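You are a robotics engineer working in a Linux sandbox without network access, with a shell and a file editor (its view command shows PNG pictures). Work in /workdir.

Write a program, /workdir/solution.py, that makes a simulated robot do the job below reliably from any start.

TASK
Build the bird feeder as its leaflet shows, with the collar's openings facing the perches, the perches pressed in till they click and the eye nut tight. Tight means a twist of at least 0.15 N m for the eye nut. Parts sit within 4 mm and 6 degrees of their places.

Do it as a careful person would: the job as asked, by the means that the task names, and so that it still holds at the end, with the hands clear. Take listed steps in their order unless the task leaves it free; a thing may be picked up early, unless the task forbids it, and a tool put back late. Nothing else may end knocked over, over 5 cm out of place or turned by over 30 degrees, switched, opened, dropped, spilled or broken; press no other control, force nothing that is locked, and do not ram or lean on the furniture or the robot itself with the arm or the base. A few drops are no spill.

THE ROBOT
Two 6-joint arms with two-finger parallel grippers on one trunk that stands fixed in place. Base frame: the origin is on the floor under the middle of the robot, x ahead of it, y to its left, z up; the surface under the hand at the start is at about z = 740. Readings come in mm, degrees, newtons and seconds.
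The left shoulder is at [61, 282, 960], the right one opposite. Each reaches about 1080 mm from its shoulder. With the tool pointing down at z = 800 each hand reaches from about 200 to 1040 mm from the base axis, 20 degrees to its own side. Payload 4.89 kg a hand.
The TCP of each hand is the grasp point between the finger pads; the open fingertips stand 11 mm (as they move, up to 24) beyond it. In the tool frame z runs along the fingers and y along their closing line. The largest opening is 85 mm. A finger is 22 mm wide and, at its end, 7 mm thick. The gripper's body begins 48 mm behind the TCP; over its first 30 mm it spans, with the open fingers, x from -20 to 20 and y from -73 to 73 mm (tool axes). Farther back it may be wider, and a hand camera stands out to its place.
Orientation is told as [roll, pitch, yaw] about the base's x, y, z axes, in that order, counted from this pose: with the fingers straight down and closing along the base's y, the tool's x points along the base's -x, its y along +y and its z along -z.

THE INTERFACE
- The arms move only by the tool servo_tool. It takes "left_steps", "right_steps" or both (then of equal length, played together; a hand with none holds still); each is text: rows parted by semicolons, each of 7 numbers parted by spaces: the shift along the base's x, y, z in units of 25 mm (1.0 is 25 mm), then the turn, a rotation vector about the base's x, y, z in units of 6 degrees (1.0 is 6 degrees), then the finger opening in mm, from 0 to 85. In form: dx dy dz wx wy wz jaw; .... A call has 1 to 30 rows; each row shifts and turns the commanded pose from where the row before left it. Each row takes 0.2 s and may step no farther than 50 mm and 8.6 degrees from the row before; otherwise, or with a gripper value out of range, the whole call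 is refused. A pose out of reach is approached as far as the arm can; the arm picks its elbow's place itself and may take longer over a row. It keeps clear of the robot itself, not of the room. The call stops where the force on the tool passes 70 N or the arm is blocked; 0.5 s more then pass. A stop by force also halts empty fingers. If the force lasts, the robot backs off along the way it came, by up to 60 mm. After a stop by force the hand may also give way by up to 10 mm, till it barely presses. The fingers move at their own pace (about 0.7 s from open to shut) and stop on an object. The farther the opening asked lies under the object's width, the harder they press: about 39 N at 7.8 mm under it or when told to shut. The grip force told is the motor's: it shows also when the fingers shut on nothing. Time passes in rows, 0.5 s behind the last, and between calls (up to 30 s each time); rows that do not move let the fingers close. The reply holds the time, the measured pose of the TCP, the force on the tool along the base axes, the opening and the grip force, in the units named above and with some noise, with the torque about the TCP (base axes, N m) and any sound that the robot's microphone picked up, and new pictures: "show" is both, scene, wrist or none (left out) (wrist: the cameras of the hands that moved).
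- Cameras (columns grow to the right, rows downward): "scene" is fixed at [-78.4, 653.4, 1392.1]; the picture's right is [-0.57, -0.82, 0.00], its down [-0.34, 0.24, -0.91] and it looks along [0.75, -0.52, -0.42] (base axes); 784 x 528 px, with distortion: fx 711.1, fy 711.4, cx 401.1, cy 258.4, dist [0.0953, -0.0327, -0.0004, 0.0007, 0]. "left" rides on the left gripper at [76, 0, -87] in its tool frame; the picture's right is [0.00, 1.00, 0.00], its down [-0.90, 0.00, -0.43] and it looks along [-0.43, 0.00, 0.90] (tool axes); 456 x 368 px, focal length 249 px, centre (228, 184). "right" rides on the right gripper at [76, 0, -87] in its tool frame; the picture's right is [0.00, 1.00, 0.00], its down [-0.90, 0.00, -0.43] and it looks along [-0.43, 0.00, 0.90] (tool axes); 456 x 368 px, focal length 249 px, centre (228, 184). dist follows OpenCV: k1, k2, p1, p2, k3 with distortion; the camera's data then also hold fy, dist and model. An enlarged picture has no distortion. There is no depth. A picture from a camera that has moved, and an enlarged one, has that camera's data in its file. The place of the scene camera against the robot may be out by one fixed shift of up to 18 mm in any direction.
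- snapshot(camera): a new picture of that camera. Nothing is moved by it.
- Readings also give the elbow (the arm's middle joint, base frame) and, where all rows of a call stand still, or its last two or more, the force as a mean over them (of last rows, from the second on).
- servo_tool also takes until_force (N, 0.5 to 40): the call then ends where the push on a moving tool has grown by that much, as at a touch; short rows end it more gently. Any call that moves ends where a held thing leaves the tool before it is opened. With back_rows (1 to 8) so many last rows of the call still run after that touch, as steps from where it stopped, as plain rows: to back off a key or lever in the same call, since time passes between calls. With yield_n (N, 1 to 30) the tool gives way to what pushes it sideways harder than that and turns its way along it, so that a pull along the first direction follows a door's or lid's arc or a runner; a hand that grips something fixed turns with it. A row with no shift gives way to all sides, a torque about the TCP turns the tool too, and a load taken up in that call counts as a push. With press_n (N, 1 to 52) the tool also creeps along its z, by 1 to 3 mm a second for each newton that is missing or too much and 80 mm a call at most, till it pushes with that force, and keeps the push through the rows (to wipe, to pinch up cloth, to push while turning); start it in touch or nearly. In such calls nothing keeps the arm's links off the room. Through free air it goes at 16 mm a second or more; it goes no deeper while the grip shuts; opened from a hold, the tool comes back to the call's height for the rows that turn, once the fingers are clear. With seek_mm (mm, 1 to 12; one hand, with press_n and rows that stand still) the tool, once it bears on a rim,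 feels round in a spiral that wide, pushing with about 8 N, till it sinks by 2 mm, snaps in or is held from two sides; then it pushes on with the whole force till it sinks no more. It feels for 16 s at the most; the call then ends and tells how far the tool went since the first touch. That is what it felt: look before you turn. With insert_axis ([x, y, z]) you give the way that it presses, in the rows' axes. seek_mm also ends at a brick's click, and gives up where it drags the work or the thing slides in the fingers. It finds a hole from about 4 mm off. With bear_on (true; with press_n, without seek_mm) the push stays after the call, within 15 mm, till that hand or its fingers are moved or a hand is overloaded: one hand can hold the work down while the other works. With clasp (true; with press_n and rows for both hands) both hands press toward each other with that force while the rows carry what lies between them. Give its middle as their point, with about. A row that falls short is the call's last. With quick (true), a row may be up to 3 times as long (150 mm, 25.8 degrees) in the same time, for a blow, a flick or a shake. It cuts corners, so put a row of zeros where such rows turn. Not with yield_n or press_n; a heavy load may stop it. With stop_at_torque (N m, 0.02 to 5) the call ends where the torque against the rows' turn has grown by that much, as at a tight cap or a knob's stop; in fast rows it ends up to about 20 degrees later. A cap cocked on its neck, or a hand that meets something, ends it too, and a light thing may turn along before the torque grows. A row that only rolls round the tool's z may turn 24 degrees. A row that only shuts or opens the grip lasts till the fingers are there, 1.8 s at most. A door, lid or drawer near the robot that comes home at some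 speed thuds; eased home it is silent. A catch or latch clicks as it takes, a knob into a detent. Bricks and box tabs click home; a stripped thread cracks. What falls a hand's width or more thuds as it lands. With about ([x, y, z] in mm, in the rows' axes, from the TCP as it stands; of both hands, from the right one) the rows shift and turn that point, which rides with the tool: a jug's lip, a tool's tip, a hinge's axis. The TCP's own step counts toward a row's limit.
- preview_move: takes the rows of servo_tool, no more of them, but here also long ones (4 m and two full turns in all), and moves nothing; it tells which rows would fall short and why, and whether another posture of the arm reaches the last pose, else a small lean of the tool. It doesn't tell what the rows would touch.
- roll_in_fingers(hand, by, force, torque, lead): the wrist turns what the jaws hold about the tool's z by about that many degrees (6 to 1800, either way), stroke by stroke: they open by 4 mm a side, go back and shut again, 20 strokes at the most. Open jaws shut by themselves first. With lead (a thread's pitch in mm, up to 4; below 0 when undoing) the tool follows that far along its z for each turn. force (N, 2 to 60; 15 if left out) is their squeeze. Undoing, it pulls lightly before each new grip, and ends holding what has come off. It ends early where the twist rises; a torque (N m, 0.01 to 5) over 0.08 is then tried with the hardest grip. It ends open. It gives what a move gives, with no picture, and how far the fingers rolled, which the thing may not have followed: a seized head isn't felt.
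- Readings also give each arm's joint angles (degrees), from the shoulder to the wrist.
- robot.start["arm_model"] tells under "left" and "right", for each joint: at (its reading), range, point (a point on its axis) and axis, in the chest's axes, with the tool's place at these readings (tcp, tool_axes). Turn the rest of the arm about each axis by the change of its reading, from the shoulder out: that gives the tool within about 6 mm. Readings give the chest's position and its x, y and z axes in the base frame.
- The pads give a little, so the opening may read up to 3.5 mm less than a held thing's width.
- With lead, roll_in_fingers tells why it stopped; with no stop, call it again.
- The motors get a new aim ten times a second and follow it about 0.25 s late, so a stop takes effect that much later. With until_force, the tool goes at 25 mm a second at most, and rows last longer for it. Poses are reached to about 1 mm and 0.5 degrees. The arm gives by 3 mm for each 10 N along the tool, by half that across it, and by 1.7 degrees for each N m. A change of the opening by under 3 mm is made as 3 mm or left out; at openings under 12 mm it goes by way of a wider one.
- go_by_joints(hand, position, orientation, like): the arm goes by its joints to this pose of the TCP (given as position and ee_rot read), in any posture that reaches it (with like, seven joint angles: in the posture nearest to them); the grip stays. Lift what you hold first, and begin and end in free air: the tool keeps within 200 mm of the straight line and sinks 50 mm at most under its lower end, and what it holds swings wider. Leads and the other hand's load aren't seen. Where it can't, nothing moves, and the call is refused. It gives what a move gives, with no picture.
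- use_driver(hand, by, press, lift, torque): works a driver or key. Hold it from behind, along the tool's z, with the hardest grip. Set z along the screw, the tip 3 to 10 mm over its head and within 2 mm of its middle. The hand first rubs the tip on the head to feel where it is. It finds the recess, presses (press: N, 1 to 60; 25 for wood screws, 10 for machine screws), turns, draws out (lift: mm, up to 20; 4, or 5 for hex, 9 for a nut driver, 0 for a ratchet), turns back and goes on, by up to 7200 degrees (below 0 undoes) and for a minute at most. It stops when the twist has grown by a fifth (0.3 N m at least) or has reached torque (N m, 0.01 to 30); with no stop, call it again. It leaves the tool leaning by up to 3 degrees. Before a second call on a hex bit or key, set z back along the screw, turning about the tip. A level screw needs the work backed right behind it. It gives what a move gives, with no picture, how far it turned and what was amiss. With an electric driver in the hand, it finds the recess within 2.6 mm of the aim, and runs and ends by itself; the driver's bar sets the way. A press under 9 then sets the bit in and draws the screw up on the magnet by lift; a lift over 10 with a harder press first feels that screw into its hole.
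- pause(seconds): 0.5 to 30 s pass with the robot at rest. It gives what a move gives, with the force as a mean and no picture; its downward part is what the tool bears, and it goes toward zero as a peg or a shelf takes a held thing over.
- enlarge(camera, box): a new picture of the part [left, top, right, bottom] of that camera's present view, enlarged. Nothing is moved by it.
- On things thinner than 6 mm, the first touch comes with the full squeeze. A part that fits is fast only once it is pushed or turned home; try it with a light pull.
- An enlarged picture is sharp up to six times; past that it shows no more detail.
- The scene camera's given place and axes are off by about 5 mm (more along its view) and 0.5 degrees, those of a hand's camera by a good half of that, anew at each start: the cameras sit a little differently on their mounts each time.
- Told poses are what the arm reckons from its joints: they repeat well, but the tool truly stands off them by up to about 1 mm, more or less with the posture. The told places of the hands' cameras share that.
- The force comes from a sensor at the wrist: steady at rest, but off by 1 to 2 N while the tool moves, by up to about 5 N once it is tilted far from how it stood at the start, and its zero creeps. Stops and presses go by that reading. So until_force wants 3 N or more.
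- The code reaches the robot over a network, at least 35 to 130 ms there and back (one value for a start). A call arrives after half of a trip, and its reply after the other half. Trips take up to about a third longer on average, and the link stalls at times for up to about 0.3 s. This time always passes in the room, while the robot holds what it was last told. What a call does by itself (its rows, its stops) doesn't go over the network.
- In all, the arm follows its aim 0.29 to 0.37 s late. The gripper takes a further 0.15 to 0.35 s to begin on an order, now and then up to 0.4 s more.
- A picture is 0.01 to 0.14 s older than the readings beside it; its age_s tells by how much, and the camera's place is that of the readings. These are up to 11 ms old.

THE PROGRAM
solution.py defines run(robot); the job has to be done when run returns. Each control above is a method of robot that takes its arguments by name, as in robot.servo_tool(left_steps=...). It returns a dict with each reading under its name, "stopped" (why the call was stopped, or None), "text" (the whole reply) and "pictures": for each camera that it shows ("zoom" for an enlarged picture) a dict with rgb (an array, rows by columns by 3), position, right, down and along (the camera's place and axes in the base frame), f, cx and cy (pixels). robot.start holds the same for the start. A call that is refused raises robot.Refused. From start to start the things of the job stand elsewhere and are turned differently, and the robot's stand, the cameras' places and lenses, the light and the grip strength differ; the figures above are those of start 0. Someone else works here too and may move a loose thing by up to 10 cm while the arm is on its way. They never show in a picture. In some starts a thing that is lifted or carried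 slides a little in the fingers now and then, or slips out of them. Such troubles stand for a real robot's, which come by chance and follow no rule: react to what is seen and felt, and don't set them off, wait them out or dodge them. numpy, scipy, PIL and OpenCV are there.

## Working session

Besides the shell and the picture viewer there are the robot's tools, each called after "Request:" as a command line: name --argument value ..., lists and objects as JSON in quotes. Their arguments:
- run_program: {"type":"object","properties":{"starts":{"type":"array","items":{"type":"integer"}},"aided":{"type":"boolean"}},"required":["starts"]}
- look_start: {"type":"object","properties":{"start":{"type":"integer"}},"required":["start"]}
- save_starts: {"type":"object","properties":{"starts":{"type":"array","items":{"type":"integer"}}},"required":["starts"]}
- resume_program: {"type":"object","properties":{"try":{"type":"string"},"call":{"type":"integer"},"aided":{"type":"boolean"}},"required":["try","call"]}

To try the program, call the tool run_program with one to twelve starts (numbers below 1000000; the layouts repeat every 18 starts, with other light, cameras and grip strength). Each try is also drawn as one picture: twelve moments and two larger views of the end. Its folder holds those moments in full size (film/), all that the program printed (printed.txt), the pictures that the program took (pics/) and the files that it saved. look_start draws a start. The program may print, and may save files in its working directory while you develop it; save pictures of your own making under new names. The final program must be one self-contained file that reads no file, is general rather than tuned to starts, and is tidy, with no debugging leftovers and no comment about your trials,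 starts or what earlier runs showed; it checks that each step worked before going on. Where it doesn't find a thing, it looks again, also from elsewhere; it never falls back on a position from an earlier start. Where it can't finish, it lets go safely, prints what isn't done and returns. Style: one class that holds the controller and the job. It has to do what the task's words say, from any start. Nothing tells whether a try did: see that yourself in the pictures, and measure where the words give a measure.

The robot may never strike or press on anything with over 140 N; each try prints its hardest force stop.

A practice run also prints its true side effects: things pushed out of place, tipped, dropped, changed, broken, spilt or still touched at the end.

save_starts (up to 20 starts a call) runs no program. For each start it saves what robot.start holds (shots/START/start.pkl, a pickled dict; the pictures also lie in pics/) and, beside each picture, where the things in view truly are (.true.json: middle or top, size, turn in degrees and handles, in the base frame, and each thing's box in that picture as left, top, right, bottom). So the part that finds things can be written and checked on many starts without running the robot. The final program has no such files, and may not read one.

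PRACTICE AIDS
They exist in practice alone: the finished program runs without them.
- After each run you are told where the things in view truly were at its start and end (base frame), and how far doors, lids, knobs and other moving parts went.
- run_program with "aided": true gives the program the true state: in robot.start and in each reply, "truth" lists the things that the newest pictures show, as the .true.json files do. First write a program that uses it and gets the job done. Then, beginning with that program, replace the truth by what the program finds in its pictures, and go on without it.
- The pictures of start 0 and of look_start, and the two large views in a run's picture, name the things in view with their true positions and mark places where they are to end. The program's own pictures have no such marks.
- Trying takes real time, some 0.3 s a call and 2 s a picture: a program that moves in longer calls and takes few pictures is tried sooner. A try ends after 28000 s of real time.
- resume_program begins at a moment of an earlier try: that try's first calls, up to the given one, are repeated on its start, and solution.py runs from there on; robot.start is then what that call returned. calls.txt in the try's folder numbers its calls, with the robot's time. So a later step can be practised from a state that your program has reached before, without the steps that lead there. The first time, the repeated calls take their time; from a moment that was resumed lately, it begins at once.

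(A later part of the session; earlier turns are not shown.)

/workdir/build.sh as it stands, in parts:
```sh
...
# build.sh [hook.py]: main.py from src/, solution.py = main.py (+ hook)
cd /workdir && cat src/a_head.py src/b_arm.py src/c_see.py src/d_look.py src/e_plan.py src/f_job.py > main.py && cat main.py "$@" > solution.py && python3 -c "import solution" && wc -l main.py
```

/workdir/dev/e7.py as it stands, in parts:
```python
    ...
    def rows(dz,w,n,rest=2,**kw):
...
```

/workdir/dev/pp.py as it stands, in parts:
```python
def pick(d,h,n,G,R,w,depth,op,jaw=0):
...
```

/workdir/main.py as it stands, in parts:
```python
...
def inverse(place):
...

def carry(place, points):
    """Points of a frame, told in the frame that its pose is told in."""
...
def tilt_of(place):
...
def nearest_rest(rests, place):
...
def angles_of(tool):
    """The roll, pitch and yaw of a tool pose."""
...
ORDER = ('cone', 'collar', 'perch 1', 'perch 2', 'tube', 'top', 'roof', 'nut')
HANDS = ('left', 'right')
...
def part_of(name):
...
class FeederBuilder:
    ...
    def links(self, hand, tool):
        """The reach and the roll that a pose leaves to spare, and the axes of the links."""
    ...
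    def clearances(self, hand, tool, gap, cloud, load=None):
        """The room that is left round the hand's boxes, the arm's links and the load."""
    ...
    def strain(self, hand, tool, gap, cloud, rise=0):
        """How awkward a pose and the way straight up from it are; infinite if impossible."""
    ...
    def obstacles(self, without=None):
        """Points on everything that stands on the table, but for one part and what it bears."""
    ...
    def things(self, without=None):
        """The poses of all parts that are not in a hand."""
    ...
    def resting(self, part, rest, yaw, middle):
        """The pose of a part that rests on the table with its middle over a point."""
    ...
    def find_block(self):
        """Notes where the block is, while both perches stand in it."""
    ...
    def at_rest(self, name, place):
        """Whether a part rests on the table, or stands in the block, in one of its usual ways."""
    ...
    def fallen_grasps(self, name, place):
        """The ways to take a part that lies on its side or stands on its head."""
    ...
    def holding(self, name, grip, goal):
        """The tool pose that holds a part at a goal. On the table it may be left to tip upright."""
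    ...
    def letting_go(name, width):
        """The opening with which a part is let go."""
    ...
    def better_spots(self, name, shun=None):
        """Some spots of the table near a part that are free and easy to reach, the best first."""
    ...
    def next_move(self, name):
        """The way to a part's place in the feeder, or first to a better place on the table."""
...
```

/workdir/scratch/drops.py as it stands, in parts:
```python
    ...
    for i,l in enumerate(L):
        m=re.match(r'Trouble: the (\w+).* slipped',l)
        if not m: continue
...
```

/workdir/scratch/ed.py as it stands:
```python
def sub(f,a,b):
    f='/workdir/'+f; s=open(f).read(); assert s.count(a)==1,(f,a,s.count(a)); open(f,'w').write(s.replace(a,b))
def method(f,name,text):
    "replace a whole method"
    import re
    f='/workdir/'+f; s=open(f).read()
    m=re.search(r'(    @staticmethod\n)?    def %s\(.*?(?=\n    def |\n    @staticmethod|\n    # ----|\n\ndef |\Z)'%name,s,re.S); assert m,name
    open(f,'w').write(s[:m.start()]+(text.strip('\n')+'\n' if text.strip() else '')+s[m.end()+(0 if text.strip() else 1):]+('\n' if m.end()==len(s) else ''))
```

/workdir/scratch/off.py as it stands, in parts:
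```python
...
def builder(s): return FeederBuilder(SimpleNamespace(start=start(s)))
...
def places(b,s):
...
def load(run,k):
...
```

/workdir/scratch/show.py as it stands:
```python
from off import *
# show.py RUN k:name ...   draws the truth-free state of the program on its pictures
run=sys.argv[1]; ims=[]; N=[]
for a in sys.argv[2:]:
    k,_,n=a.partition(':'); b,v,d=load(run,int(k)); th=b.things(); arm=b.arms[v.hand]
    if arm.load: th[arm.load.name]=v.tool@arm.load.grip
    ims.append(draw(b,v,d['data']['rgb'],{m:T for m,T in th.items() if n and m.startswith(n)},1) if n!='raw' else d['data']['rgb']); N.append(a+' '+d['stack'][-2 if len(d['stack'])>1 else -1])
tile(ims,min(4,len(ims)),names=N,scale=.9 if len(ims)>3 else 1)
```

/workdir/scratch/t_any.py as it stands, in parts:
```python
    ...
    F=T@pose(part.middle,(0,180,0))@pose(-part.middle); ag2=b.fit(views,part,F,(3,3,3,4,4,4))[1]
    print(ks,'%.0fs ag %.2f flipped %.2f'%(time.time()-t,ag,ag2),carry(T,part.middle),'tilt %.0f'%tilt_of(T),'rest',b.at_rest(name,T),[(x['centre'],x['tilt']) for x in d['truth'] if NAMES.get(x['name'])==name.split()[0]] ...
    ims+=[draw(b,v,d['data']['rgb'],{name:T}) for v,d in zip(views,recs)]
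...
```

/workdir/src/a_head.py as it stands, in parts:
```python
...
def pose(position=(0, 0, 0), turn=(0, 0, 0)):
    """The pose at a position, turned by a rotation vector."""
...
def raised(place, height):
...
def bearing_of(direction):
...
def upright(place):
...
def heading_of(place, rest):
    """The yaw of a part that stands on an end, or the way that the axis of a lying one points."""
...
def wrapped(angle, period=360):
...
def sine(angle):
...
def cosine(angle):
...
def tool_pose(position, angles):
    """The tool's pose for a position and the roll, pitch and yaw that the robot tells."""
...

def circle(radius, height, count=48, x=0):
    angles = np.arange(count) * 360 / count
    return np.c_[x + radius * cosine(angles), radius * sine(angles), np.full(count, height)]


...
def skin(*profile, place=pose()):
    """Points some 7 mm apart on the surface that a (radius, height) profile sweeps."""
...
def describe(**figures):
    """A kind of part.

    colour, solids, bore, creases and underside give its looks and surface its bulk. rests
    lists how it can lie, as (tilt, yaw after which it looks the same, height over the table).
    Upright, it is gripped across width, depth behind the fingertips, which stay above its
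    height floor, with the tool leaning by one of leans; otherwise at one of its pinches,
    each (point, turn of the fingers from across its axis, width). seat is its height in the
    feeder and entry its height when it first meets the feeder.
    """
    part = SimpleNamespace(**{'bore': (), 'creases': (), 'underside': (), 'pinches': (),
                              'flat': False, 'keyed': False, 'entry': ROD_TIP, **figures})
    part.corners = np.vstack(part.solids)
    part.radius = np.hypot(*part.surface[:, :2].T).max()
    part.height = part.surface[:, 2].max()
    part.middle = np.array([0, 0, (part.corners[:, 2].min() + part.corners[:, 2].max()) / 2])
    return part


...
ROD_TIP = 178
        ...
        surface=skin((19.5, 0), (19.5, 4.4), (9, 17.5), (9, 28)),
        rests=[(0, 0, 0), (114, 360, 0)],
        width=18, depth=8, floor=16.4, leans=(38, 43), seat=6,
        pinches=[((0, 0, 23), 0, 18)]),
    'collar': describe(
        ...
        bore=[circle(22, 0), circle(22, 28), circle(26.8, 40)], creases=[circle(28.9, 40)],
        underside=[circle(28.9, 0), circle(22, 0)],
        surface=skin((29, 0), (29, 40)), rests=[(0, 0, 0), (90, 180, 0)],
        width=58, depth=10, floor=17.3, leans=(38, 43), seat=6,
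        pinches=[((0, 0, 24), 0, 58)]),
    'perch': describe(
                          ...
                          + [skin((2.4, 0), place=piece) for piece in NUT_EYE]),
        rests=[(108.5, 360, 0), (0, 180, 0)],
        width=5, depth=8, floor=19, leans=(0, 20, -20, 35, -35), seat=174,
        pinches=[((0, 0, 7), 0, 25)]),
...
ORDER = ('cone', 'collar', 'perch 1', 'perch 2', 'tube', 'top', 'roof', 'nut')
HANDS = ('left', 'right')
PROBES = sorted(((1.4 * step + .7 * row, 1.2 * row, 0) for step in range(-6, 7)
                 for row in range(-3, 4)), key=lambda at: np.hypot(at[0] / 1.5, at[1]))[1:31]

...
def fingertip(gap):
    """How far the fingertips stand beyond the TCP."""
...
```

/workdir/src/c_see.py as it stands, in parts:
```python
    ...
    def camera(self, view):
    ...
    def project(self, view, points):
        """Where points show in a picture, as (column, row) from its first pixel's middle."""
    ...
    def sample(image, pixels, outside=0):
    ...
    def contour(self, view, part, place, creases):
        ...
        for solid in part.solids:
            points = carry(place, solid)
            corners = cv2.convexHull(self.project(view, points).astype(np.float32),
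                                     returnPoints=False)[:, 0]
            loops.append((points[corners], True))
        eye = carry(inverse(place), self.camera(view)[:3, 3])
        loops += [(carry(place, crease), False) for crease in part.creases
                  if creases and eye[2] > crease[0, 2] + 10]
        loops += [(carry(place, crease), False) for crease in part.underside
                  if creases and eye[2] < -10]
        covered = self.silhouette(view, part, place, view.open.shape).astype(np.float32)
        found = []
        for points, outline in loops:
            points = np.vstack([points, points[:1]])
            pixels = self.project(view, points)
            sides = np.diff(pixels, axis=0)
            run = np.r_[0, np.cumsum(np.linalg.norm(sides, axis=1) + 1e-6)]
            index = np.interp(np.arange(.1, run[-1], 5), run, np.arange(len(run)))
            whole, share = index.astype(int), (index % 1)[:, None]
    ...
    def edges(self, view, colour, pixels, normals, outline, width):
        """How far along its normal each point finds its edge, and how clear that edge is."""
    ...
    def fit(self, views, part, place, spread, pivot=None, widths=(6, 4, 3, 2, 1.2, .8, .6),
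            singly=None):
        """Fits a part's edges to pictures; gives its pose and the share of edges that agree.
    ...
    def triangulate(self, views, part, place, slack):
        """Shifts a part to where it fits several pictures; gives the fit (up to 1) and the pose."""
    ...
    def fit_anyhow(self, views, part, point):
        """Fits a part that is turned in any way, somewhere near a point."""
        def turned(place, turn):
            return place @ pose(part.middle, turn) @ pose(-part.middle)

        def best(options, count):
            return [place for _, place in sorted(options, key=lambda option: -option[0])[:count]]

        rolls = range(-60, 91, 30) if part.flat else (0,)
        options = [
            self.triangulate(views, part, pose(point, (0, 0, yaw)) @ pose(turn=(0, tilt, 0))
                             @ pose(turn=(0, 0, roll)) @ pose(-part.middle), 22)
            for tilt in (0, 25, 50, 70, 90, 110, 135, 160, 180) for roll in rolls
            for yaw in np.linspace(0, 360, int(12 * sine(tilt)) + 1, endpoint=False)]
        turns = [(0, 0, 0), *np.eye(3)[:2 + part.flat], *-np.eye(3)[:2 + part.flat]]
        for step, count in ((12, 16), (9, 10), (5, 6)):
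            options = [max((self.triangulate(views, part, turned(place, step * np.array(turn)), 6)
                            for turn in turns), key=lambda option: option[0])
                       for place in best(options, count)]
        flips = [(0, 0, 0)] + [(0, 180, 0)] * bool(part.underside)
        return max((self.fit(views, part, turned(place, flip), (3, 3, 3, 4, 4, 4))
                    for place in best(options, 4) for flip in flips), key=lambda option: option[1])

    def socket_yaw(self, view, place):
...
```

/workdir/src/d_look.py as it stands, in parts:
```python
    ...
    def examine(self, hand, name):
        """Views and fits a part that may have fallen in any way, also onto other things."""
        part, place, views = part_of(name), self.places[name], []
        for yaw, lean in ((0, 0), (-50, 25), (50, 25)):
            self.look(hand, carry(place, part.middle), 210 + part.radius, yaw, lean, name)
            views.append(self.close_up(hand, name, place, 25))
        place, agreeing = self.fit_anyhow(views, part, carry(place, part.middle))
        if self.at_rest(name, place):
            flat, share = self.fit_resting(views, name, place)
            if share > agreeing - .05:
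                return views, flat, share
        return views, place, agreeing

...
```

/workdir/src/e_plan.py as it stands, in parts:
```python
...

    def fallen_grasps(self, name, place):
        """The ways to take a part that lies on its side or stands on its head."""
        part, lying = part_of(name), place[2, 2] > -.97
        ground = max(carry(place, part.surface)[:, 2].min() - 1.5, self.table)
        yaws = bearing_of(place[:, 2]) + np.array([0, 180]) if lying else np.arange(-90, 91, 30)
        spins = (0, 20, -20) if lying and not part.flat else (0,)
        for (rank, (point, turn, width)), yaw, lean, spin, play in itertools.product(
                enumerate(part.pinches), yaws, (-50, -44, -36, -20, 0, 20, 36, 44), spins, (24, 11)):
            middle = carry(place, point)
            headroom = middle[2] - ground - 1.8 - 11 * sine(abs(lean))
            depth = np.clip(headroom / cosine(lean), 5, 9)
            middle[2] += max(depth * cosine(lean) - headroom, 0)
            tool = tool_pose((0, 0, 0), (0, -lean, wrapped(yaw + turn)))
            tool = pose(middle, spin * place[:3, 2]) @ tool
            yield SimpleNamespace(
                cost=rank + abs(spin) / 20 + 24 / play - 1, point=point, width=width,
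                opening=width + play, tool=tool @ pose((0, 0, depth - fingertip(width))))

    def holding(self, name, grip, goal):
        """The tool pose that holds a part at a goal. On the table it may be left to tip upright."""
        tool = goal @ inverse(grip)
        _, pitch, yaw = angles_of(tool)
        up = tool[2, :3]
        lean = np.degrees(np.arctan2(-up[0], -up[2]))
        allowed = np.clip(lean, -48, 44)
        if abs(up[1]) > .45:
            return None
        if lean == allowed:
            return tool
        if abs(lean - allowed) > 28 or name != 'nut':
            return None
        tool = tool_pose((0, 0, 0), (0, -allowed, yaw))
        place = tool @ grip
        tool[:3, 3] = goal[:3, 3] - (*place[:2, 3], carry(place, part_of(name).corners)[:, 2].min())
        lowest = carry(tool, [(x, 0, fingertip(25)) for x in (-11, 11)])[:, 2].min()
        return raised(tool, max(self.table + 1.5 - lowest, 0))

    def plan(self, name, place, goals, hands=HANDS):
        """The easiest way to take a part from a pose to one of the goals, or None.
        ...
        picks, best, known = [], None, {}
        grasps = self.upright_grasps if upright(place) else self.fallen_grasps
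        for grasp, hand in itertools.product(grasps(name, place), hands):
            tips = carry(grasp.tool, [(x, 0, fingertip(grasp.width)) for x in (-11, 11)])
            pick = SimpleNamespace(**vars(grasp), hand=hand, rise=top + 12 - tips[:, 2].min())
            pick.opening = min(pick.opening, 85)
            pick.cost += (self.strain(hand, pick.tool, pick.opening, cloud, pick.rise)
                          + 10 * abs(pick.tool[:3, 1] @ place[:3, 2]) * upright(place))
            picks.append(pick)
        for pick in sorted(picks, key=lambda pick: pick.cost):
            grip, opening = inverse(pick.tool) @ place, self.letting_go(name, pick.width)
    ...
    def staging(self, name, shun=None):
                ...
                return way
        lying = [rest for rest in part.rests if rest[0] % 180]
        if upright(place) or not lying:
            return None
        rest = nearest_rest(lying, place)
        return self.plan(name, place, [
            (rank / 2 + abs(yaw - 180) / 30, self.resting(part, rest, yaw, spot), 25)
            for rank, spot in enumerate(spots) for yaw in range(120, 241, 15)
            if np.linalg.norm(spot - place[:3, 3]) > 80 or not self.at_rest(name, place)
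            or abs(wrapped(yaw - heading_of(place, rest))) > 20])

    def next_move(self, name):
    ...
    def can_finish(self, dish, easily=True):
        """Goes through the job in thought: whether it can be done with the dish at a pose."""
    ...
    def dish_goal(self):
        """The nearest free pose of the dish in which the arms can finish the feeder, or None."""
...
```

View /workdir/scratch/a.png

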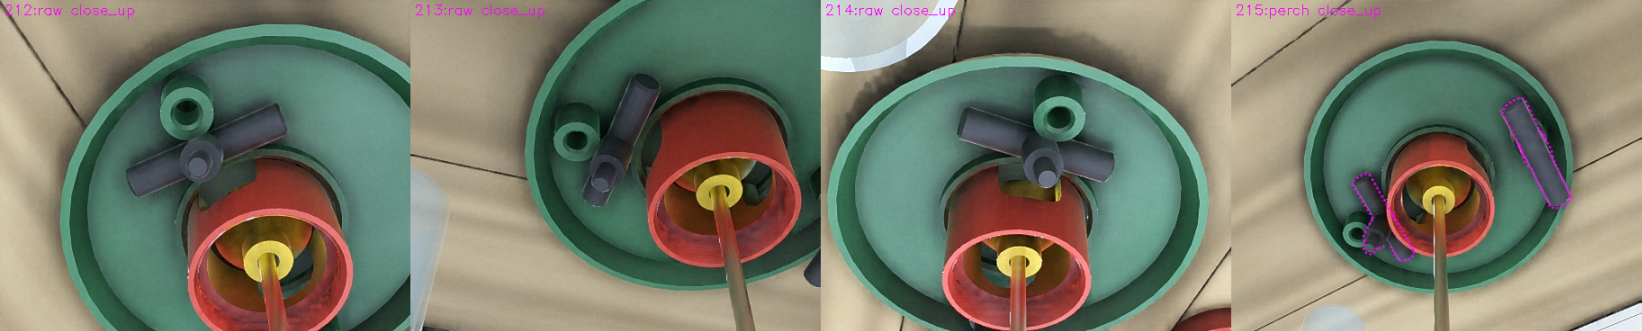

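```bash
cd /workdir/scratch; cat > t_why.py <<'EOF'
from off import *
# t_why.py RUN k name : why no way; state of picture k, after examine of k-2..k
run,k,name=sys.argv[1],int(sys.argv[2]),sys.argv[3].replace('_',' '); part=part_of(name)
b,_,d=load(run,k+1); b.block=d['block']; b.clutter=d['clutter']; b.holes=[]
for a in b.arms.values(): a.load=None
place=b.places[name]; print(carry(place,part.middle),'tilt %.0f'%tilt_of(place),'bar z %.2f'%place[2,1],b.at_rest(name,place), {n:T[:2,3].round() for n,T in b.things().items()})
cloud=b.obstacles(name); top=carry(place,part.surface)[:,2].max(); rows=[]
for g,hand in itertools.product(b.fallen_grasps(name,place),HANDS):
    c=b.clearances(hand,g.tool,min(g.opening,85),cloud); r=b.links(hand,g.tool)[:2]
    if r[0]>4 and r[1]>0: rows.append((c.min(),hand,g.point,g.opening,angles_of(g.tool).round(),int(c.argmin()),b.strain(hand,g.tool,min(g.opening,85),cloud,top+12-g.tool[2,3]+10)))
for r in sorted(rows,key=lambda r:-r[0])[:6]: print('  %.1f'%r[0],*r[1:])
t=time.time(); w=b.next_move(name); print(w and (w.hand,w.cost,w.point,angles_of(w.tool),w.goal[:3,3],tilt_of(w.goal),w.final),'%.0fs'%(time.time()-t))
EOF
python3 t_why.py 023_start57 162 perch_2; python3 t_why.py 023_start63 214 perch_2; python3 t_why.py 023_start56 237 perch_2; python3 t_why.py 023_start59 191 tube; cd ../runs; for f in 01[6-9]* 02*; do grep -E -B3 'slipped out' $f/printed.txt | grep -q DROPPED; awk -v f=$f '/DROPPED/{d=1;next} /slipped out/{if(!d){s=$0; getline; print f, s, $0}; d=0}' $f/printed.txt; done | sed -E "s/Trouble: the //; s/slipped out of the fingers.//; s/at call [0-9]+ picture [0-9]+//; s/'//g; s/, check_hold//" | awk '{$1=""; print}' | sed -E 's/perch [12]/perch/' | sort | uniq -c
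```

```text
[918.83  93.93 748.79] tilt 70 bar z 0.28 False {'dish': array([ 810., -158.]), 'cone': array([689.,  37.]), 'perch 2': array([909., 107.]), 'tube': array([722., -43.]), 'roof': array([ 761., -333.]), 'nut': array([ 686., -201.]), 'top': array([968., 103.]), 'collar': array([ 810., -157.]), 'perch 1': array([ 762., -125.])}
  2.3 left (0, -19, 30) 36 [ 0.  0. 38.] 0 inf
  2.3 left (0, -19, 30) 36 [   0.    0. -142.] 0 inf
  2.2 left (0, -19, 30) 36 [ -0. -20.  38.] 0 1.424859654849146
  2.2 left (0, -19, 30) 36 [   0.   20. -142.] 0 2.3038665311559603
  2.0 left (0, -19, 30) 36 [  0. -36.  38.] 0 1.4696639025960874
  2.0 left (0, -19, 30) 36 [   0.   36. -142.] 0 2.2525655297777285
None 1s
[ 862.44 -160.32  763.35] tilt 165 bar z 0.00 False {'dish': array([ 860., -117.]), 'perch 2': array([ 862., -165.]), 'top': array([729., -50.]), 'nut': array([806.,  99.]), 'tube': array([ 929., -248.]), 'roof': array([ 749., -274.]), 'cone': array([ 860., -117.]), 'collar': array([ 861., -116.]), 'perch 1': array([860., -58.])}
  4.7 right (0, 0, 12) 38 [  0. -20.  85.] 3 2.553325464111719
  2.8 right (0, 0, 12) 25 [  0. -20.  85.] 0 2.6878841571654073
  1.8 right (0, 0, 30) 71 [  0. -20.  85.] 0 2.865302426658303
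  -1.0 right (0, 0, 30) 84 [  0. -20.  85.] 0 inf
  -1.0 right (0, 19, 30) 36 [  0.  50. 175.] 0 inf
  -1.0 right (0, 19, 30) 23 [  0.  50. 175.] 0 inf
None 0s
[887.63 -91.9  755.59] tilt 112 bar z 0.00 True {'dish': array([850., -93.]), 'collar': array([768., 101.]), 'perch 2': array([874., -82.]), 'top': array([998., 112.]), 'roof': array([ 837., -381.]), 'nut': array([ 712., -201.]), 'cone': array([726., -68.]), 'tube': array([1024., -109.]), 'perch 1': array([805., -56.])}
  -1.0 right (0, -19, 30) 36 [  0. -44.  53.] 0 inf
  -1.0 right (0, -19, 30) 23 [  0. -44.  53.] 0 inf
  -1.0 right (0, -19, 30) 36 [   0.   50. -127.] 0 inf
  -1.0 right (0, -19, 30) 23 [   0.   50. -127.] 0 inf
  -1.0 right (0, -19, 30) 36 [   0.   44. -127.] 0 inf
  -1.0 right (0, -19, 30) 23 [   0.   44. -127.] 0 inf
None 0s
[1019.07  -64.12  764.06] tilt 90 bar z 0.00 True {'dish': array([854., -91.]), 'cone': array([757.,  66.]), 'tube': array([971., -77.]), 'roof': array([ 882., -343.]), 'nut': array([ 764., -232.]), 'top': array([981.,  87.]), 'collar': array([853., -92.]), 'perch 1': array([ 854., -150.]), 'perch 2': array([854., -34.])}
  1.7 right (0, 0, 35) 74 [ 21. -19.   8.] 0 5.796781960096886
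  0.5 right (0, 0, 35) 61 [ 21. -19.   8.] 0 5.991121716308378
  -0.6 right (0, 0, 70) 74 [ 24. -34.   1.] 0 inf
  -1.2 right (0, 0, 70) 61 [ 24. -34.   1.] 0 inf
  -2.3 right (0, 0, 70) 74 [ 27. -41.  -4.] 6 inf
  -2.3 right (0, 0, 70) 61 [ 27. -41.  -4.] 6 inf
None 3s
      1  collar [mount, fetch, set_down, travel, travel, move]
      2  collar [mount, insert, travel, travel, move]
      2  cone [clear_hands, put_aside, set_down, travel, travel, move]
      1  cone [mount, fetch, lift, move]
      1  cone [mount, fetch, set_down, lower, lower]
      1  cone [mount, fetch, set_down, travel, travel, move]
      1  cone [mount, insert, feel_in, lower, lower]
      2  cone [mount, insert, travel, move]
      1  cone [mount, insert, travel, travel, move]
     11  dish [mount, fetch, place_dish, set_down, travel, travel, move]
      1  dish [place_dish, set_down, travel, move]
      1  dish [place_dish, set_down, travel, travel, move]
      1  nut [mount, fetch, lift, move]
      2  nut [mount, fetch, set_down, travel, move]
      2  nut [mount, insert, travel, move]
      1  nut v076 measure/fit_resting fit 0.96 moved [ 0.2 -0. -1.2] nut at [ 792.5 -214.8 758.8] yaw 132.1 tilt 0.1 ERR [ 0.5 -0.8 -2.2] dyaw 0.1 truetilt 0
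      1  nut v081 measure/fit_resting fit 0.88 moved [ 0.5 0. -3.2] nut at [ 748.5 -233.6 745. ] yaw -128.9 tilt 109.2 ERR [ 1.5 -1.6 -4. ] dyaw 2.1 truetilt 109
      1  perch [mount, insert, feel_in, move]
      1  perch [mount, insert, travel, move]
      3  perch [mount, insert, travel, travel, move]
      2  roof [mount, insert, travel, move]
      2  top [mount, fetch, lift, move]
      8  tube [mount, fetch, set_down, travel, travel, move]
      1  tube [mount, insert, travel, move]
```

```bash
cd /workdir/scratch; cat >> t_why.py <<'EOF'
spots=b.better_spots(name); print(np.array(spots)[:,:2].tolist()); print(place[:3,:3])
lying=[r for r in part.rests if r[0]%180]; rest=nearest_rest(lying,place)
r=sorted(rows,key=lambda r:r[-1])[0]
g=[g for g in b.fallen_grasps(name,place) if g.point==r[2] and g.opening==r[3] and np.allclose(angles_of(g.tool).round(),r[4])][0]
for yaw in range(120,241,30):
    goal=b.resting(part,rest,yaw,spots[0]); T=goal@inverse(inverse(g.tool)@place); th=b.holding(name,inverse(g.tool)@place,goal)
    print(yaw,angles_of(T),th is not None and (b.clearances(r[1],th,b.letting_go(name,g.width),cloud).round(1),b.links(r[1],th)[:2]))
EOF
python3 t_why.py 023_start57 162 perch_2 | tail -9; python3 t_why.py 023_start63 214 perch_2| tail -9; python3 t_why.py 023_start59 191 tube| tail -9
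```

```text
[[770.0, 40.0], [820.0, 30.0], [690.0, 250.0], [740.0, 240.0], [790.0, 230.0], [800.0, -20.0], [680.0, -120.0], [870.0, 20.0]]
[[ 0.44  0.69  0.57]
 [-0.07  0.66 -0.75]
 [-0.9   0.28  0.34]]
120 [  18.89   -1.43 -156.66] (array([ -2.3,  14.3,  21.1,  29.3,  72.6,  68.4,  79.1, 148. , 148. , 148. , 115.7]), (np.float64(181.51127566015487), np.float64(23.487425130536025)))
150 [  18.89   -1.43 -126.66] (array([ -2.3,  14.3,  26. ,  32. ,  62.9,  44.4,  79.2, 148. , 148. , 148. ,  99.1]), (np.float64(214.12904663024403), np.float64(56.115056382295094)))
180 [ 18.89  -1.43 -96.66] (array([ -2.3,  14.3,  19. ,  12.5,  47.9,  24.1,  76. , 148. , 148. , 134.8,  76.3]), (np.float64(220.05644566060505), np.float64(89.59649668209958)))
210 [ 18.89  -1.43 -66.66] (array([ -2.3,  14.3,  11.1,  12.1,  15. ,  -0.8,  63.9, 148. , 147.6, 114.9,  52.9]), (np.float64(197.9570827755416), np.float64(122.56237589389576)))
240 [ 18.89  -1.43 -36.66] (array([ -2.3,  14.3,   0.5,  -4. ,   4.8,  -0.3,  43.6, 148. , 131.3, 104.6,  39. ]), (np.float64(153.86602433815915), np.float64(155.96369749311717)))
[[720.0, -150.0], [720.0, 50.0], [750.0, 250.0], [800.0, 240.0], [710.0, 290.0], [700.0, 240.0], [790.0, 290.0], [840.0, -360.0]]
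[[-0.09 -1.    0.02]
 [-0.96  0.1   0.26]
 [-0.26  0.   -0.96]]
120 [ -3.73 -75.74 123.93] False
150 [ -3.73 -75.74 153.93] False
180 [  -3.73  -75.74 -176.07] False
210 [  -3.73  -75.74 -146.07] False
240 [  -3.73  -75.74 -116.07] False
[[750.0, 160.0], [710.0, -30.0], [710.0, -110.0], [720.0, -160.0], [730.0, 210.0], [700.0, 150.0], [690.0, 20.0], [760.0, 0.0]]
[[-0.   -0.25  0.97]
 [-0.    0.97  0.25]
 [-1.    0.   -0.  ]]
120 [ 21.17 -18.82 112.88] (array([  1.6,  16.1,  13.5,  30.3,  89.4,  96. ,  67.1,  61.6,  59.3, 148. , 134.9]), (np.float64(-53.82479801364332), np.float64(73.33431865799844)))
150 [ 21.17 -18.82 142.88] (array([  1.6,  16.1,  10.8,  26.8,  76.9,  96. ,  67.1,  90.2, 100.2, 148. , 134.9]), (np.float64(-103.30757767539819), np.float64(46.61837968682289)))
180 [ 21.17 -18.82 172.88] (array([  1.6,  16.1,  24.8,  37.5,  77.6,  96. ,  51.3, 129.8, 145.1, 148. , 134.9]), (np.float64(-120.68459568564083), np.float64(-44.40430240922811)))
210 [  21.17  -18.82 -157.12] (array([  1.6,  16.1,  24.8,  42.6,  91.9,  96. ,  61.9, 148. , 148. , 148. , 134.9]), (np.float64(-102.70954676988788), np.float64(-17.996652737509805)))
240 [  21.17  -18.82 -127.12] (array([  1.6,  16.1,  24.8,  42.6,  92.7,  96. ,  67.1, 148. , 148. , 148. , 134.9]), (np.float64(-53.84108121598638), np.float64(2.823198353306566)))
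```

```bash
cd /workdir/scratch; sed -n '651,657p' ../runs/023_start56/calls.txt | cut -c1-220; python3 t_why.py 023_start56 230 perch_2 | head -9;  python3 show.py 023_start56 229:raw 231:perch 236:raw 238:perch; python3 -c "import mujoco" 2>&1 | tail -1
```

```text
651 1239.8 s servo_tool
652 1242.5 s servo_tool
653 1244.3 s servo_tool
654 1244.4 s enlarge
655 1246.7 s servo_tool
656 1249.6 s servo_tool
657 1253.2 s servo_tool
[ 883.13 -109.22  756.01] tilt 112 bar z 0.00 True {'dish': array([850., -90.]), 'cone': array([726., -68.]), 'collar': array([768., 101.]), 'perch 2': array([877., -94.]), 'tube': array([1024., -109.]), 'top': array([998., 112.]), 'roof': array([ 837., -381.]), 'nut': array([ 712., -201.]), 'perch 1': array([815., -43.])}
  1.2 right (0, 0, 30) 84 [ -0. -44. 111.] 0 3.4541660874185722
  1.2 right (0, 0, 30) 84 [  0.  44. -69.] 0 2.6791385191133807
  1.2 right (0, 0, 30) 84 [  0.  50. -69.] 0 3.4808171389769873
  1.1 right (0, 0, 30) 84 [ -0. -36. 111.] 0 2.7835224244490964
  1.1 right (0, 0, 30) 84 [  0.  36. -69.] 0 2.5182233165878563
  0.3 right (0, 0, 12) 38 [  0.  44. -69.] 0 3.392027936032862
('right', np.float64(4.408234714776031), (0, 0, 30), array([  0.  , -20.  , 111.19]), array([ 806.97, -220.  ,  756.29]), np.float64(109.0), False) 1s
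[[790.0, -220.0], [700.0, -140.0], [680.0, 150.0], [780.0, -270.0], [670.0, 100.0], [670.0, 200.0], [840.0, -240.0], [730.0, -310.0]]
```

View /workdir/scratch/a.png

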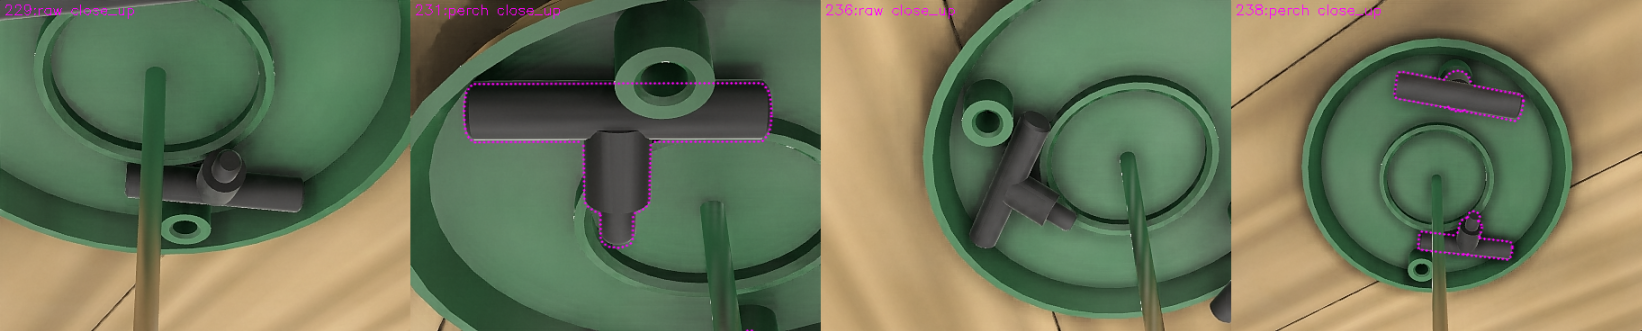

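```bash
cd /workdir/scratch; cp -r ../src src_023; cat > e8.py <<'EOF'
from ed import *
sub('src/a_head.py','''    colour, solids, bore, creases and underside give its looks and surface its bulk. rests
    lists how it can lie, as (tilt, yaw after which it looks the same, height over the table).
    Upright, it is gripped across width, depth behind the fingertips, which stay above its
    height floor, with the tool leaning by one of leans; otherwise at one of its pinches,
    each (point, turn of the fingers from across its axis, width). seat is its height in the
    feeder and entry its height when it first meets the feeder.
    """
    part = SimpleNamespace(**{'bore': (), 'creases': (), 'underside': (), 'pinches': (),
                              'flat': False, 'keyed': False, 'entry': ROD_TIP, **figures})
''','''    colour, solids, bore and creases give its looks, rims tell its two ends apart, and surface
    gives its bulk. rests lists how it can lie, as (tilt, yaw after which it looks the same,
    height over the table); from a tilt of up to tips it falls upright by itself. Upright, it
    is gripped across width, depth behind the fingertips, which stay above its height floor,
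    with the tool leaning by one of leans; otherwise at one of its pinches, each (point, turn
    of the fingers from across its axis, width). seat is its height in the feeder and entry
    its height when it first meets the feeder.
    """
    part = SimpleNamespace(**{'bore': (), 'creases': (), 'rims': (), 'pinches': (), 'tips': 0,
                              'flat': False, 'keyed': False, 'entry': ROD_TIP, **figures})
''')
sub('src/a_head.py','''        rests=[(0, 0, 0), (114, 360, 0)],
        width=18, depth=8, floor=16.4, leans=(38, 43), seat=6,
        pinches=[((0, 0, 23), 0, 18)]),''','''        rests=[(0, 0, 0), (112, 360, 0)], tips=46,
        width=18, depth=8, floor=16.4, leans=(38, 43), seat=6,
        pinches=[((0, 0, 29.5), 0, 18)]),''')
sub('src/a_head.py','''        underside=[circle(28.9, 0), circle(22, 0)],
        surface=skin((29, 0), (29, 40)), rests=[(0, 0, 0), (90, 180, 0)],''','''        rims=[circle(26.8, 40), circle(22, 0)],
        surface=skin((29, 0), (29, 40)), rests=[(0, 0, 0), (90, 180, 0)], tips=15,''')
sub('src/a_head.py','''rests=[(0, 0, 0), (90, 180, 0)],
        underside=[circle(29, 0), circle(25.6, 0)],
''','''rests=[(0, 0, 0), (90, 180, 0)], tips=25,
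        rims=[circle(25.6, 0)],
''')
sub('src/a_head.py','''        rests=[(108.5, 360, 0), (0, 180, 0)],
''','''        rests=[(108.5, 360, 0), (0, 180, 0)], tips=28,
''')
sub('src/a_head.py','''def circle(radius''','''def turned(part, place, turn=(0, 180, 0)):
    """The pose of a part that is turned about its middle, or else end over end."""
    return place @ pose(part.middle, turn) @ pose(-part.middle)


def circle(radius''')
sub('src/c_see.py','''        loops += [(carry(place, crease), False) for crease in part.underside
                  if creases and eye[2] < -10]
''','')
sub('src/c_see.py','''        def turned(place, turn):
            return place @ pose(part.middle, turn) @ pose(-part.middle)

''','')
sub('src/c_see.py','''            options = [max((self.triangulate(views, part, turned(place, step * np.array(turn)), 6)
                            for turn in turns), key=lambda option: option[0])
                       for place in best(options, count)]
        flips = [(0, 0, 0)] + [(0, 180, 0)] * bool(part.underside)
        return max((self.fit(views, part, turned(place, flip), (3, 3, 3, 4, 4, 4))
                    for place in best(options, 4) for flip in flips), key=lambda option: option[1])
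''','''            options = [max((self.triangulate(views, part, turned(part, place, step * turn), 6)
                            for turn in turns), key=lambda option: option[0])
                       for place in best(options, count)]
        places = best(options, 4)
        places += [turned(part, place) for place in places if part.rims]
        return max((self.fit(views, part, place, (3, 3, 3, 4, 4, 4)) for place in places),
                   key=lambda option: option[1] + self.rims_show(views, part, option[0]))

    def rims_show(self, views, part, place):
        """How well the rims that tell a part's ends apart show where they should."""
        evidence = 0
        for view, rim in itertools.product(views, part.rims):
            eye = carry(inverse(place), self.camera(view)[:3, 3]) - rim.mean(0)
            facing = eye[2] * np.sign(rim[0, 2] - part.middle[2]) / np.linalg.norm(eye)
            if facing > .2:
                pixels = self.project(view, carry(place, rim))
                normals = (np.roll(pixels, -1, 0) - np.roll(pixels, 1, 0))[:, ::-1] * (1, -1)
                normals /= np.linalg.norm(normals, axis=1)[:, None]
                misses, clear = self.edges(view, part.colour, pixels, normals,
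                                           np.zeros(len(rim), bool), 2)
                agree = clear * (np.abs(misses) < 1.5) - .2
                evidence += facing * np.mean(agree * self.sample(view.open, pixels))
        return evidence
''')
sub('src/c_see.py',"turns = [(0, 0, 0), *np.eye(3)","turns = [np.zeros(3), *np.eye(3)")
sub('src/d_look.py','''        place, agreeing = self.fit_anyhow(views, part, carry(place, part.middle))
''','''        place, agreeing = self.fit_anyhow(views, part, carry(place, part.middle))
        if name == 'tube' and place[2, 2] < .5 * place[0, 2]:
            place = turned(part, place)
''')
# planning
method('src/e_plan.py','fallen_grasps','''
    def fallen_grasps(self, name, place):
        """The ways to take a part that lies on its side or stands on its head."""
        part, lying = part_of(name), place[2, 2] > -.97
        lowest = carry(place, part.surface)[:, 2].min()
        ground = lowest + .5 if lowest > self.table + 3 else self.table
        yaws = bearing_of(place[:, 2]) + np.array([0, 180]) if lying else np.arange(-90, 91, 30)
        if part.flat and not lying:
            yaws = bearing_of(place[:, 0]) + np.array([0, 180])
        spins = (0, 20, -20) if lying and not part.flat else (0,)
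        for (rank, (point, turn, width)), yaw, lean, spin, play in itertools.product(
                enumerate(part.pinches), yaws, FALLEN_LEANS, spins, (24, 11)):
            middle = carry(place, point)
            headroom = middle[2] - ground - 1.8 - 11 * sine(abs(lean))
            depth = np.clip(headroom / cosine(lean), 5, 9)
            shallow = max(depth * cosine(lean) - headroom, 0)
            tool = tool_pose((0, 0, 0), (0, -lean, wrapped(yaw + turn)))
            tool = pose(middle + (0, 0, shallow), spin * place[:3, 2]) @ tool
            yield SimpleNamespace(
                cost=rank + abs(spin) / 20 + 24 / play - 1 + shallow / 3, point=point, width=width,
                opening=width + play, tool=tool @ pose((0, 0, depth - fingertip(width))))
''')
sub('src/a_head.py',"HANDS = ('left', 'right')\n","HANDS = ('left', 'right')\nFALLEN_LEANS = (-50, -44, -36, -20, 0, 20, 36, 44)\n")
sub('src/e_plan.py','''        if abs(lean - allowed) > 28 or name != 'nut':
            return None
''','''        if abs(lean - allowed) > part_of(name).tips or goal[2, 3] > self.table + 1:
            return None
''')
sub('src/e_plan.py','''            picks.append(pick)
''','''            if upright(place) or pick.cost == np.inf or self.clearances(
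                    hand, pick.tool, pick.width, cloud)[0] > -1:
                picks.append(pick)
''')
sub('src/e_plan.py','''        lying = [rest for rest in part.rests if rest[0] % 180]
        if upright(place) or not lying:
            return None
        rest = nearest_rest(lying, place)
        return self.plan(name, place, [
            (rank / 2 + abs(yaw - 180) / 30, self.resting(part, rest, yaw, spot), 25)
            for rank, spot in enumerate(spots) for yaw in range(120, 241, 15)
            if np.linalg.norm(spot - place[:3, 3]) > 80 or not self.at_rest(name, place)
            or abs(wrapped(yaw - heading_of(place, rest))) > 20])
''','''        return None if upright(place) else self.laying(name, spots)

    def laying(self, name, spots):
        """A way to lay a fallen part down at one of some spots, best with its top to the robot."""
        part, place = part_of(name), self.places[name]
        rest = nearest_rest([rest for rest in part.rests if rest[0] % 180] or [(90, 0, 0)], place)
        heading, middle, goals = heading_of(place, rest), carry(place, part.middle), []
        for (rank, spot), yaw in itertools.product(enumerate(spots), range(0, 360, 15)):
            cost, far = rank / 2 + abs(yaw - 180) / 30, np.linalg.norm(spot - middle) > 80
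            if abs(yaw - 180) <= 60 and (far or abs(wrapped(yaw - heading)) > 20
                                         or not self.at_rest(name, place)):
                goals.append((cost, self.resting(part, rest, yaw, spot), 25))
            if far and yaw % 30 == 0:
                goal = pose(spot, (0, 0, yaw - heading)) @ pose(-middle) @ place
                lowest = carry(goal, part.surface)[:, 2].min()
                goals.append((cost + 8, raised(goal, self.table + 4 - lowest), 25))
        return self.plan(name, place, goals)
''')
EOF
python3 e8.py; cd ..; ./build.sh; cd scratch; python3 - <<'EOF'
s=open('t_why.py').read(); open('t_why.py','w').write(s[:s.index('spots=b.better')])
EOF
for a in "57 162 perch_2" "63 214 perch_2" "56 237 perch_2" "56 230 perch_2" "59 191 tube" "55 34 cone" "58 34 cone" "59 29 cone"; do python3 t_why.py 023_start$a | tail -1; done
```

```text
1755 main.py
('left', np.float64(15.2891674559359), (0, -19, 30), array([ -0.  , -20.  ,  37.55]), array([786.89,  40.  , 747.67]), np.float64(70.17128564616169), False) 1s
('right', np.float64(17.10160795512574), (0, 0, 30), array([  0.  , -20.  ,  85.39]), array([ 724.08, -152.36,  778.87]), np.float64(164.77627957494713), False) 0s
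None 0s
None 0s
None 4s
('right', np.float64(3.8795053561245005), (0, 0, 29.5), array([  0.  , -20.  , -84.15]), array([ 750., -350.,  740.]), np.float64(0.0), False) 1s
('left', np.float64(5.450913416723611), (0, 0, 29.5), array([  0.  , -20.  ,  36.99]), array([740., 100., 740.]), np.float64(0.0), False) 1s
('right', np.float64(4.247965611274091), (0, 0, 29.5), array([ -0.  ,  36.  , -56.37]), array([740.,  80., 740.]), np.float64(0.0), False) 1s
```

```bash
cd /workdir/scratch; sed -i 's/c=b.clearances(hand,g.tool,min(g.opening,85),cloud); r=/c=np.r_[b.clearances(hand,g.tool,min(g.opening,85),cloud),b.clearances(hand,g.tool,g.width,cloud)[0]+1]; r=/; s/int(c.argmin()),b.strain/int(c.argmin()),c[[0,1,-1]].round(1),b.strain/' t_why.py; for a in "56 237 perch_2" "56 230 perch_2" "59 191 tube" ; do python3 t_why.py 023_start$a | tail -7; done
```

```text
  -1.0 right (0, -19, 30) 36 [  0. -44.  53.] 0 [-1.   3.4  0. ] inf
  -1.0 right (0, -19, 30) 23 [  0. -44.  53.] 0 [-1.   2.3  0. ] inf
  -1.0 right (0, -19, 30) 36 [   0.   50. -127.] 0 [-1.   1.8  0. ] inf
  -1.0 right (0, -19, 30) 23 [   0.   50. -127.] 0 [-1.   1.5  0. ] inf
  -1.0 right (0, -19, 30) 36 [   0.   44. -127.] 0 [-1.   3.4  0. ] inf
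  -1.0 right (0, -19, 30) 23 [   0.   44. -127.] 0 [-1.   2.3  0. ] inf
None 0s
  0.0 right (0, 0, 30) 84 [  0.  50. -69.] 11 [1.8 6.2 0. ] 3.266416810182843
  0.0 right (0, 0, 30) 84 [  0.  44. -69.] 11 [1.9 8.4 0. ] 2.4978511723699173
  0.0 right (0, 0, 30) 84 [  0.  36. -69.] 11 [ 1.9 11.2  0. ] 2.4084012958241328
  0.0 right (0, 0, 30) 84 [  0.  20. -69.] 11 [ 1.4 16.   0. ] 4.5522432856163855
  0.0 right (0, 0, 30) 84 [  0. -20. 111.] 11 [ 1.4 16.   0. ] 2.51252235048513
  0.0 right (0, 0, 30) 84 [ -0. -36. 111.] 11 [ 1.9 11.2  0. ] 2.6285725361736483
None 0s
  1.3 right (0, 0, 35) 74 [ 21. -19.   8.] 11 [ 1.7 16.2  1.3] 5.796781960096886
  0.5 right (0, 0, 35) 61 [ 21. -19.   8.] 0 [ 0.5 15.   1.3] 5.991121716308378
  -0.6 right (0, 0, 70) 74 [ 24. -34.   1.] 0 [-0.6 10.9 -0.2] inf
  -1.2 right (0, 0, 70) 61 [ 24. -34.   1.] 0 [-1.2 10.2 -0.2] inf
  -2.3 right (0, 0, 70) 74 [ 27. -41.  -4.] 6 [-1.4  8.1 -0.5] inf
  -2.3 right (0, 0, 70) 61 [ 27. -41.  -4.] 6 [-1.8  7.7 -0.5] inf
None 4s
```

```bash
cd /workdir/scratch; cat > e9.py <<'EOF'
from ed import *
sub('src/e_plan.py','''        for (rank, (point, turn, width)), yaw, lean, spin, play in itertools.product(
                enumerate(part.pinches), yaws, FALLEN_LEANS, spins, (24, 11)):''','''        for (rank, (point, turn, width)), yaw, lean, spin, (play, higher) in itertools.product(
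                enumerate(part.pinches), yaws, FALLEN_LEANS, spins, ((24, 0), (11, 0), (9, 3.2))):''')
sub('src/e_plan.py','''            shallow = max(depth * cosine(lean) - headroom, 0)
''','''            shallow = max(depth * cosine(lean) - headroom, 0) + higher
''')
EOF
python3 e9.py; cd ..; ./build.sh; cd scratch; cat > t_in.py <<'EOF'
from off import *
# t_in.py SEED N part : planning for a part that has fallen into the dish
rng=np.random.default_rng(int(sys.argv[1])); name=sys.argv[3].replace('_',' '); part=part_of(name)
def field(P,b):
    r=np.hypot(P[:,0],P[:,1]); h=np.interp(r,[0,31.9,32,34,34.5,70,74,78,78.1],[6,6,10,10,6,6,16,16,0])
    for x in (58,-58): h=np.where(np.hypot(P[:,0]-x,P[:,1])<9,19,h)
    h=np.where(r<4,178,h)
    if 'collar' in b.mounted: h=np.where(r<29,46,h)
    if 'tube' in b.mounted: h=np.where(r<25,134,h)
    for n,s in b.mounted.items():
        if n.startswith('perch'): h=np.where((np.abs(P[:,0]-s[0,3])<6)&(np.abs(P[:,1])<30),47,h)
    return h
ok=0
for trial in range(int(sys.argv[2])):
    s=int(rng.integers(18))
    b=builder(s); b.places=places(b,s); b.find_block()
    top=((b.cells[...,0]>615)&(b.cells[...,0]<1200)&(b.cells[...,1]>-560)&(b.cells[...,1]<370)).astype(np.uint8)
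    b.room=10*cv2.distanceTransform(top,cv2.DIST_L2,5)
    if not b.can_finish(b.places['dish']): b.places['dish']=b.dish_goal()
    for n in ORDER[:ORDER.index(name)]:
        b.mounted[n]=pose(({'perch 1':58,'perch 2':-58}.get(n,0),0,part_of(n).seat)); del b.places[n]
    if name.startswith('perch'): b.holes=[b.places[name][:3,3].copy()]
    com=np.array([0,0,{'perch':25,'cone':9,'nut':10}.get(name.split()[0],part.middle[2])])
    def drop(v):
        T=pose((v[0],v[1],0),(0,0,v[2]))@pose(turn=(0,v[3],0))@pose(turn=(0,0,v[4]))@pose(-com); P=carry(T,part.surface)
        z=(field(P,b)-P[:,2]).max(); return z,raised(T,z)
    while True:
        a=rng.uniform(0,360); r=rng.uniform(35,68); v=np.array([r*cosine(a),r*sine(a),rng.uniform(0,360),rng.uniform(70,120),0]); z,T=drop(v)
        for k in range(500):
            w=v+rng.normal(0,1,5)*(.6,.6,2,4,4); z2,T2=drop(w)
            if z2<z-.02: v,z,T=w,z2,T2
        if z<25+10*(name=='collar') and np.hypot(*v[:2])<70: break
    b.places[name]=b.places['dish']@T; t=time.time(); w=b.next_move(name); ok+=bool(w)
    print(s,v.round(),'z %.0f'%z,w and (w.hand,round(w.cost,1),w.point,w.opening,angles_of(w.tool).round(),round(tilt_of(w.goal)),w.final),'%.0fs'%(time.time()-t),flush=True)
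print('ok',ok)
EOF
for a in "56 237 perch_2" "56 230 perch_2" "59 191 tube" ; do python3 t_why.py 023_start$a | tail -1; done; python3 t_in.py 1 24 perch_2 > /tmp/a.txt & python3 t_in.py 2 16 nut > /tmp/b.txt; wait; cat /tmp/a.txt /tmp/b.txt | sed 's/np.float64//; s/array//'
```

```text
1755 main.py
None 0s
('right', np.float64(8.077677025459158), (0, 0, 12), array([ -0.  , -36.  , 111.19]), array([ 806.97, -220.  ,  756.29]), np.float64(109.0), False) 1s
('right', np.float64(12.387536574047283), (0, 0, 70), array([ 24.22, -33.52,   0.79]), array([ 763.3, -185. ,  765. ]), np.float64(90.0), False) 4s
8 [  5. -43. 322. 130.   4.] z 17 None 0s
9 [ 19. -52. 342.  79. -10.] z 16 None 0s
8 [-26. -52. 261.  79. -10.] z 16 ('left', (12.4), (0, 0, 12), 38, ([  0., -20.,   4.]), 79, False) 1s
0 [ 33. -28.   7. 113.   5.] z 19 None 0s
15 [-39. -44. 215.  79.  10.] z 16 ('right', (18.5), (0, 0, 12), 38, ([   0.,  -20., -131.]), 79, False) 0s
13 [-59. -23. 320.  96. -12.] z 19 None 0s
17 [-11.  48. 329.  64. -23.] z 20 None 0s
10 [18. 48. 26. 80.  9.] z 16 None 0s
6 [ 39. -38. 227. 194. -44.] z 22 ('right', (14.9), (0, 0, 30), 84, ([  0.,  44., 170.]), 166, False) 1s
11 [-27.  37. 317.  90.   1.] z 13 ('left', (11.5), (0, 0, 12), 23, ([  0., -36., -22.]), 90, False) 1s
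4 [ -7.  53. 301. 103.   1.] z 14 None 0s
1 [ 40.  35.  27. 168. -64.] z 22 None 0s
16 [14. 44. 28. 81.  9.] z 16 None 0s
3 [  8. -54.  92. 105.   1.] z 14 None 0s
7 [-49. -27. 152.  81.   9.] z 16 None 0s
13 [-37. -36. 179.  79.   9.] z 16 None 0s
2 [ 29. -46. 234.  76.   9.] z 16 None 0s
9 [-12. -62.  99. 105.  10.] z 18 None 0s
6 [ 34. -25. 156.  87.  -0.] z 14 None 0s
3 [ 31. -40. 290. 133.  11.] z 20 None 0s
10 [-20. -54. 266.  78. -10.] z 16 ('right', (12.6), (0, 0, 12), 23, ([  0.,  36., -92.]), 90, False) 1s
9 [-41.  14. 185. 149.   0.] z 16 None 0s
12 [  3. -60. 144. 100.   9.] z 18 None 0s
2 [ 33.  34.  89.  79. -10.] z 16 None 0s
ok 5
15 [-17.  58.  19.  90.  13.] z 18 None 3s
4 [-36.  26. 336.  15.   2.] z 19 None 3s
2 [ 47. -38. 248.  93.  53.] z 19 None 3s
2 [  8.  45.   6. 109.  13.] z 18 None 3s
4 [-28. -42. 168.   0.  46.] z 16 None 2s
14 [ 38. -31.  29.  -0. -12.] z 16 None 3s
0 [  1.  48. 306.  -0. -46.] z 16 None 4s
15 [-19.  53. 264.   0.  25.] z 16 None 3s
8 [ 34. -46. 181.  91.  37.] z 18 None 5s
2 [-29.  30. 311.   0.  31.] z 16 None 3s
2 [-34.  26.  64. 108.  13.] z 18 None 3s
14 [-20.  43. 280.   0.   0.] z 16 None 3s
2 [-16. -49. 309.  90. -13.] z 18 None 4s
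1 [-39.  20. 141.  -0.  52.] z 16 None 2s
6 [ -2.  57. 308.  90. -14.] z 18 None 3s
8 [ 37.  35. 101.  91. -39.] z 18 None 4s
ok 0
```

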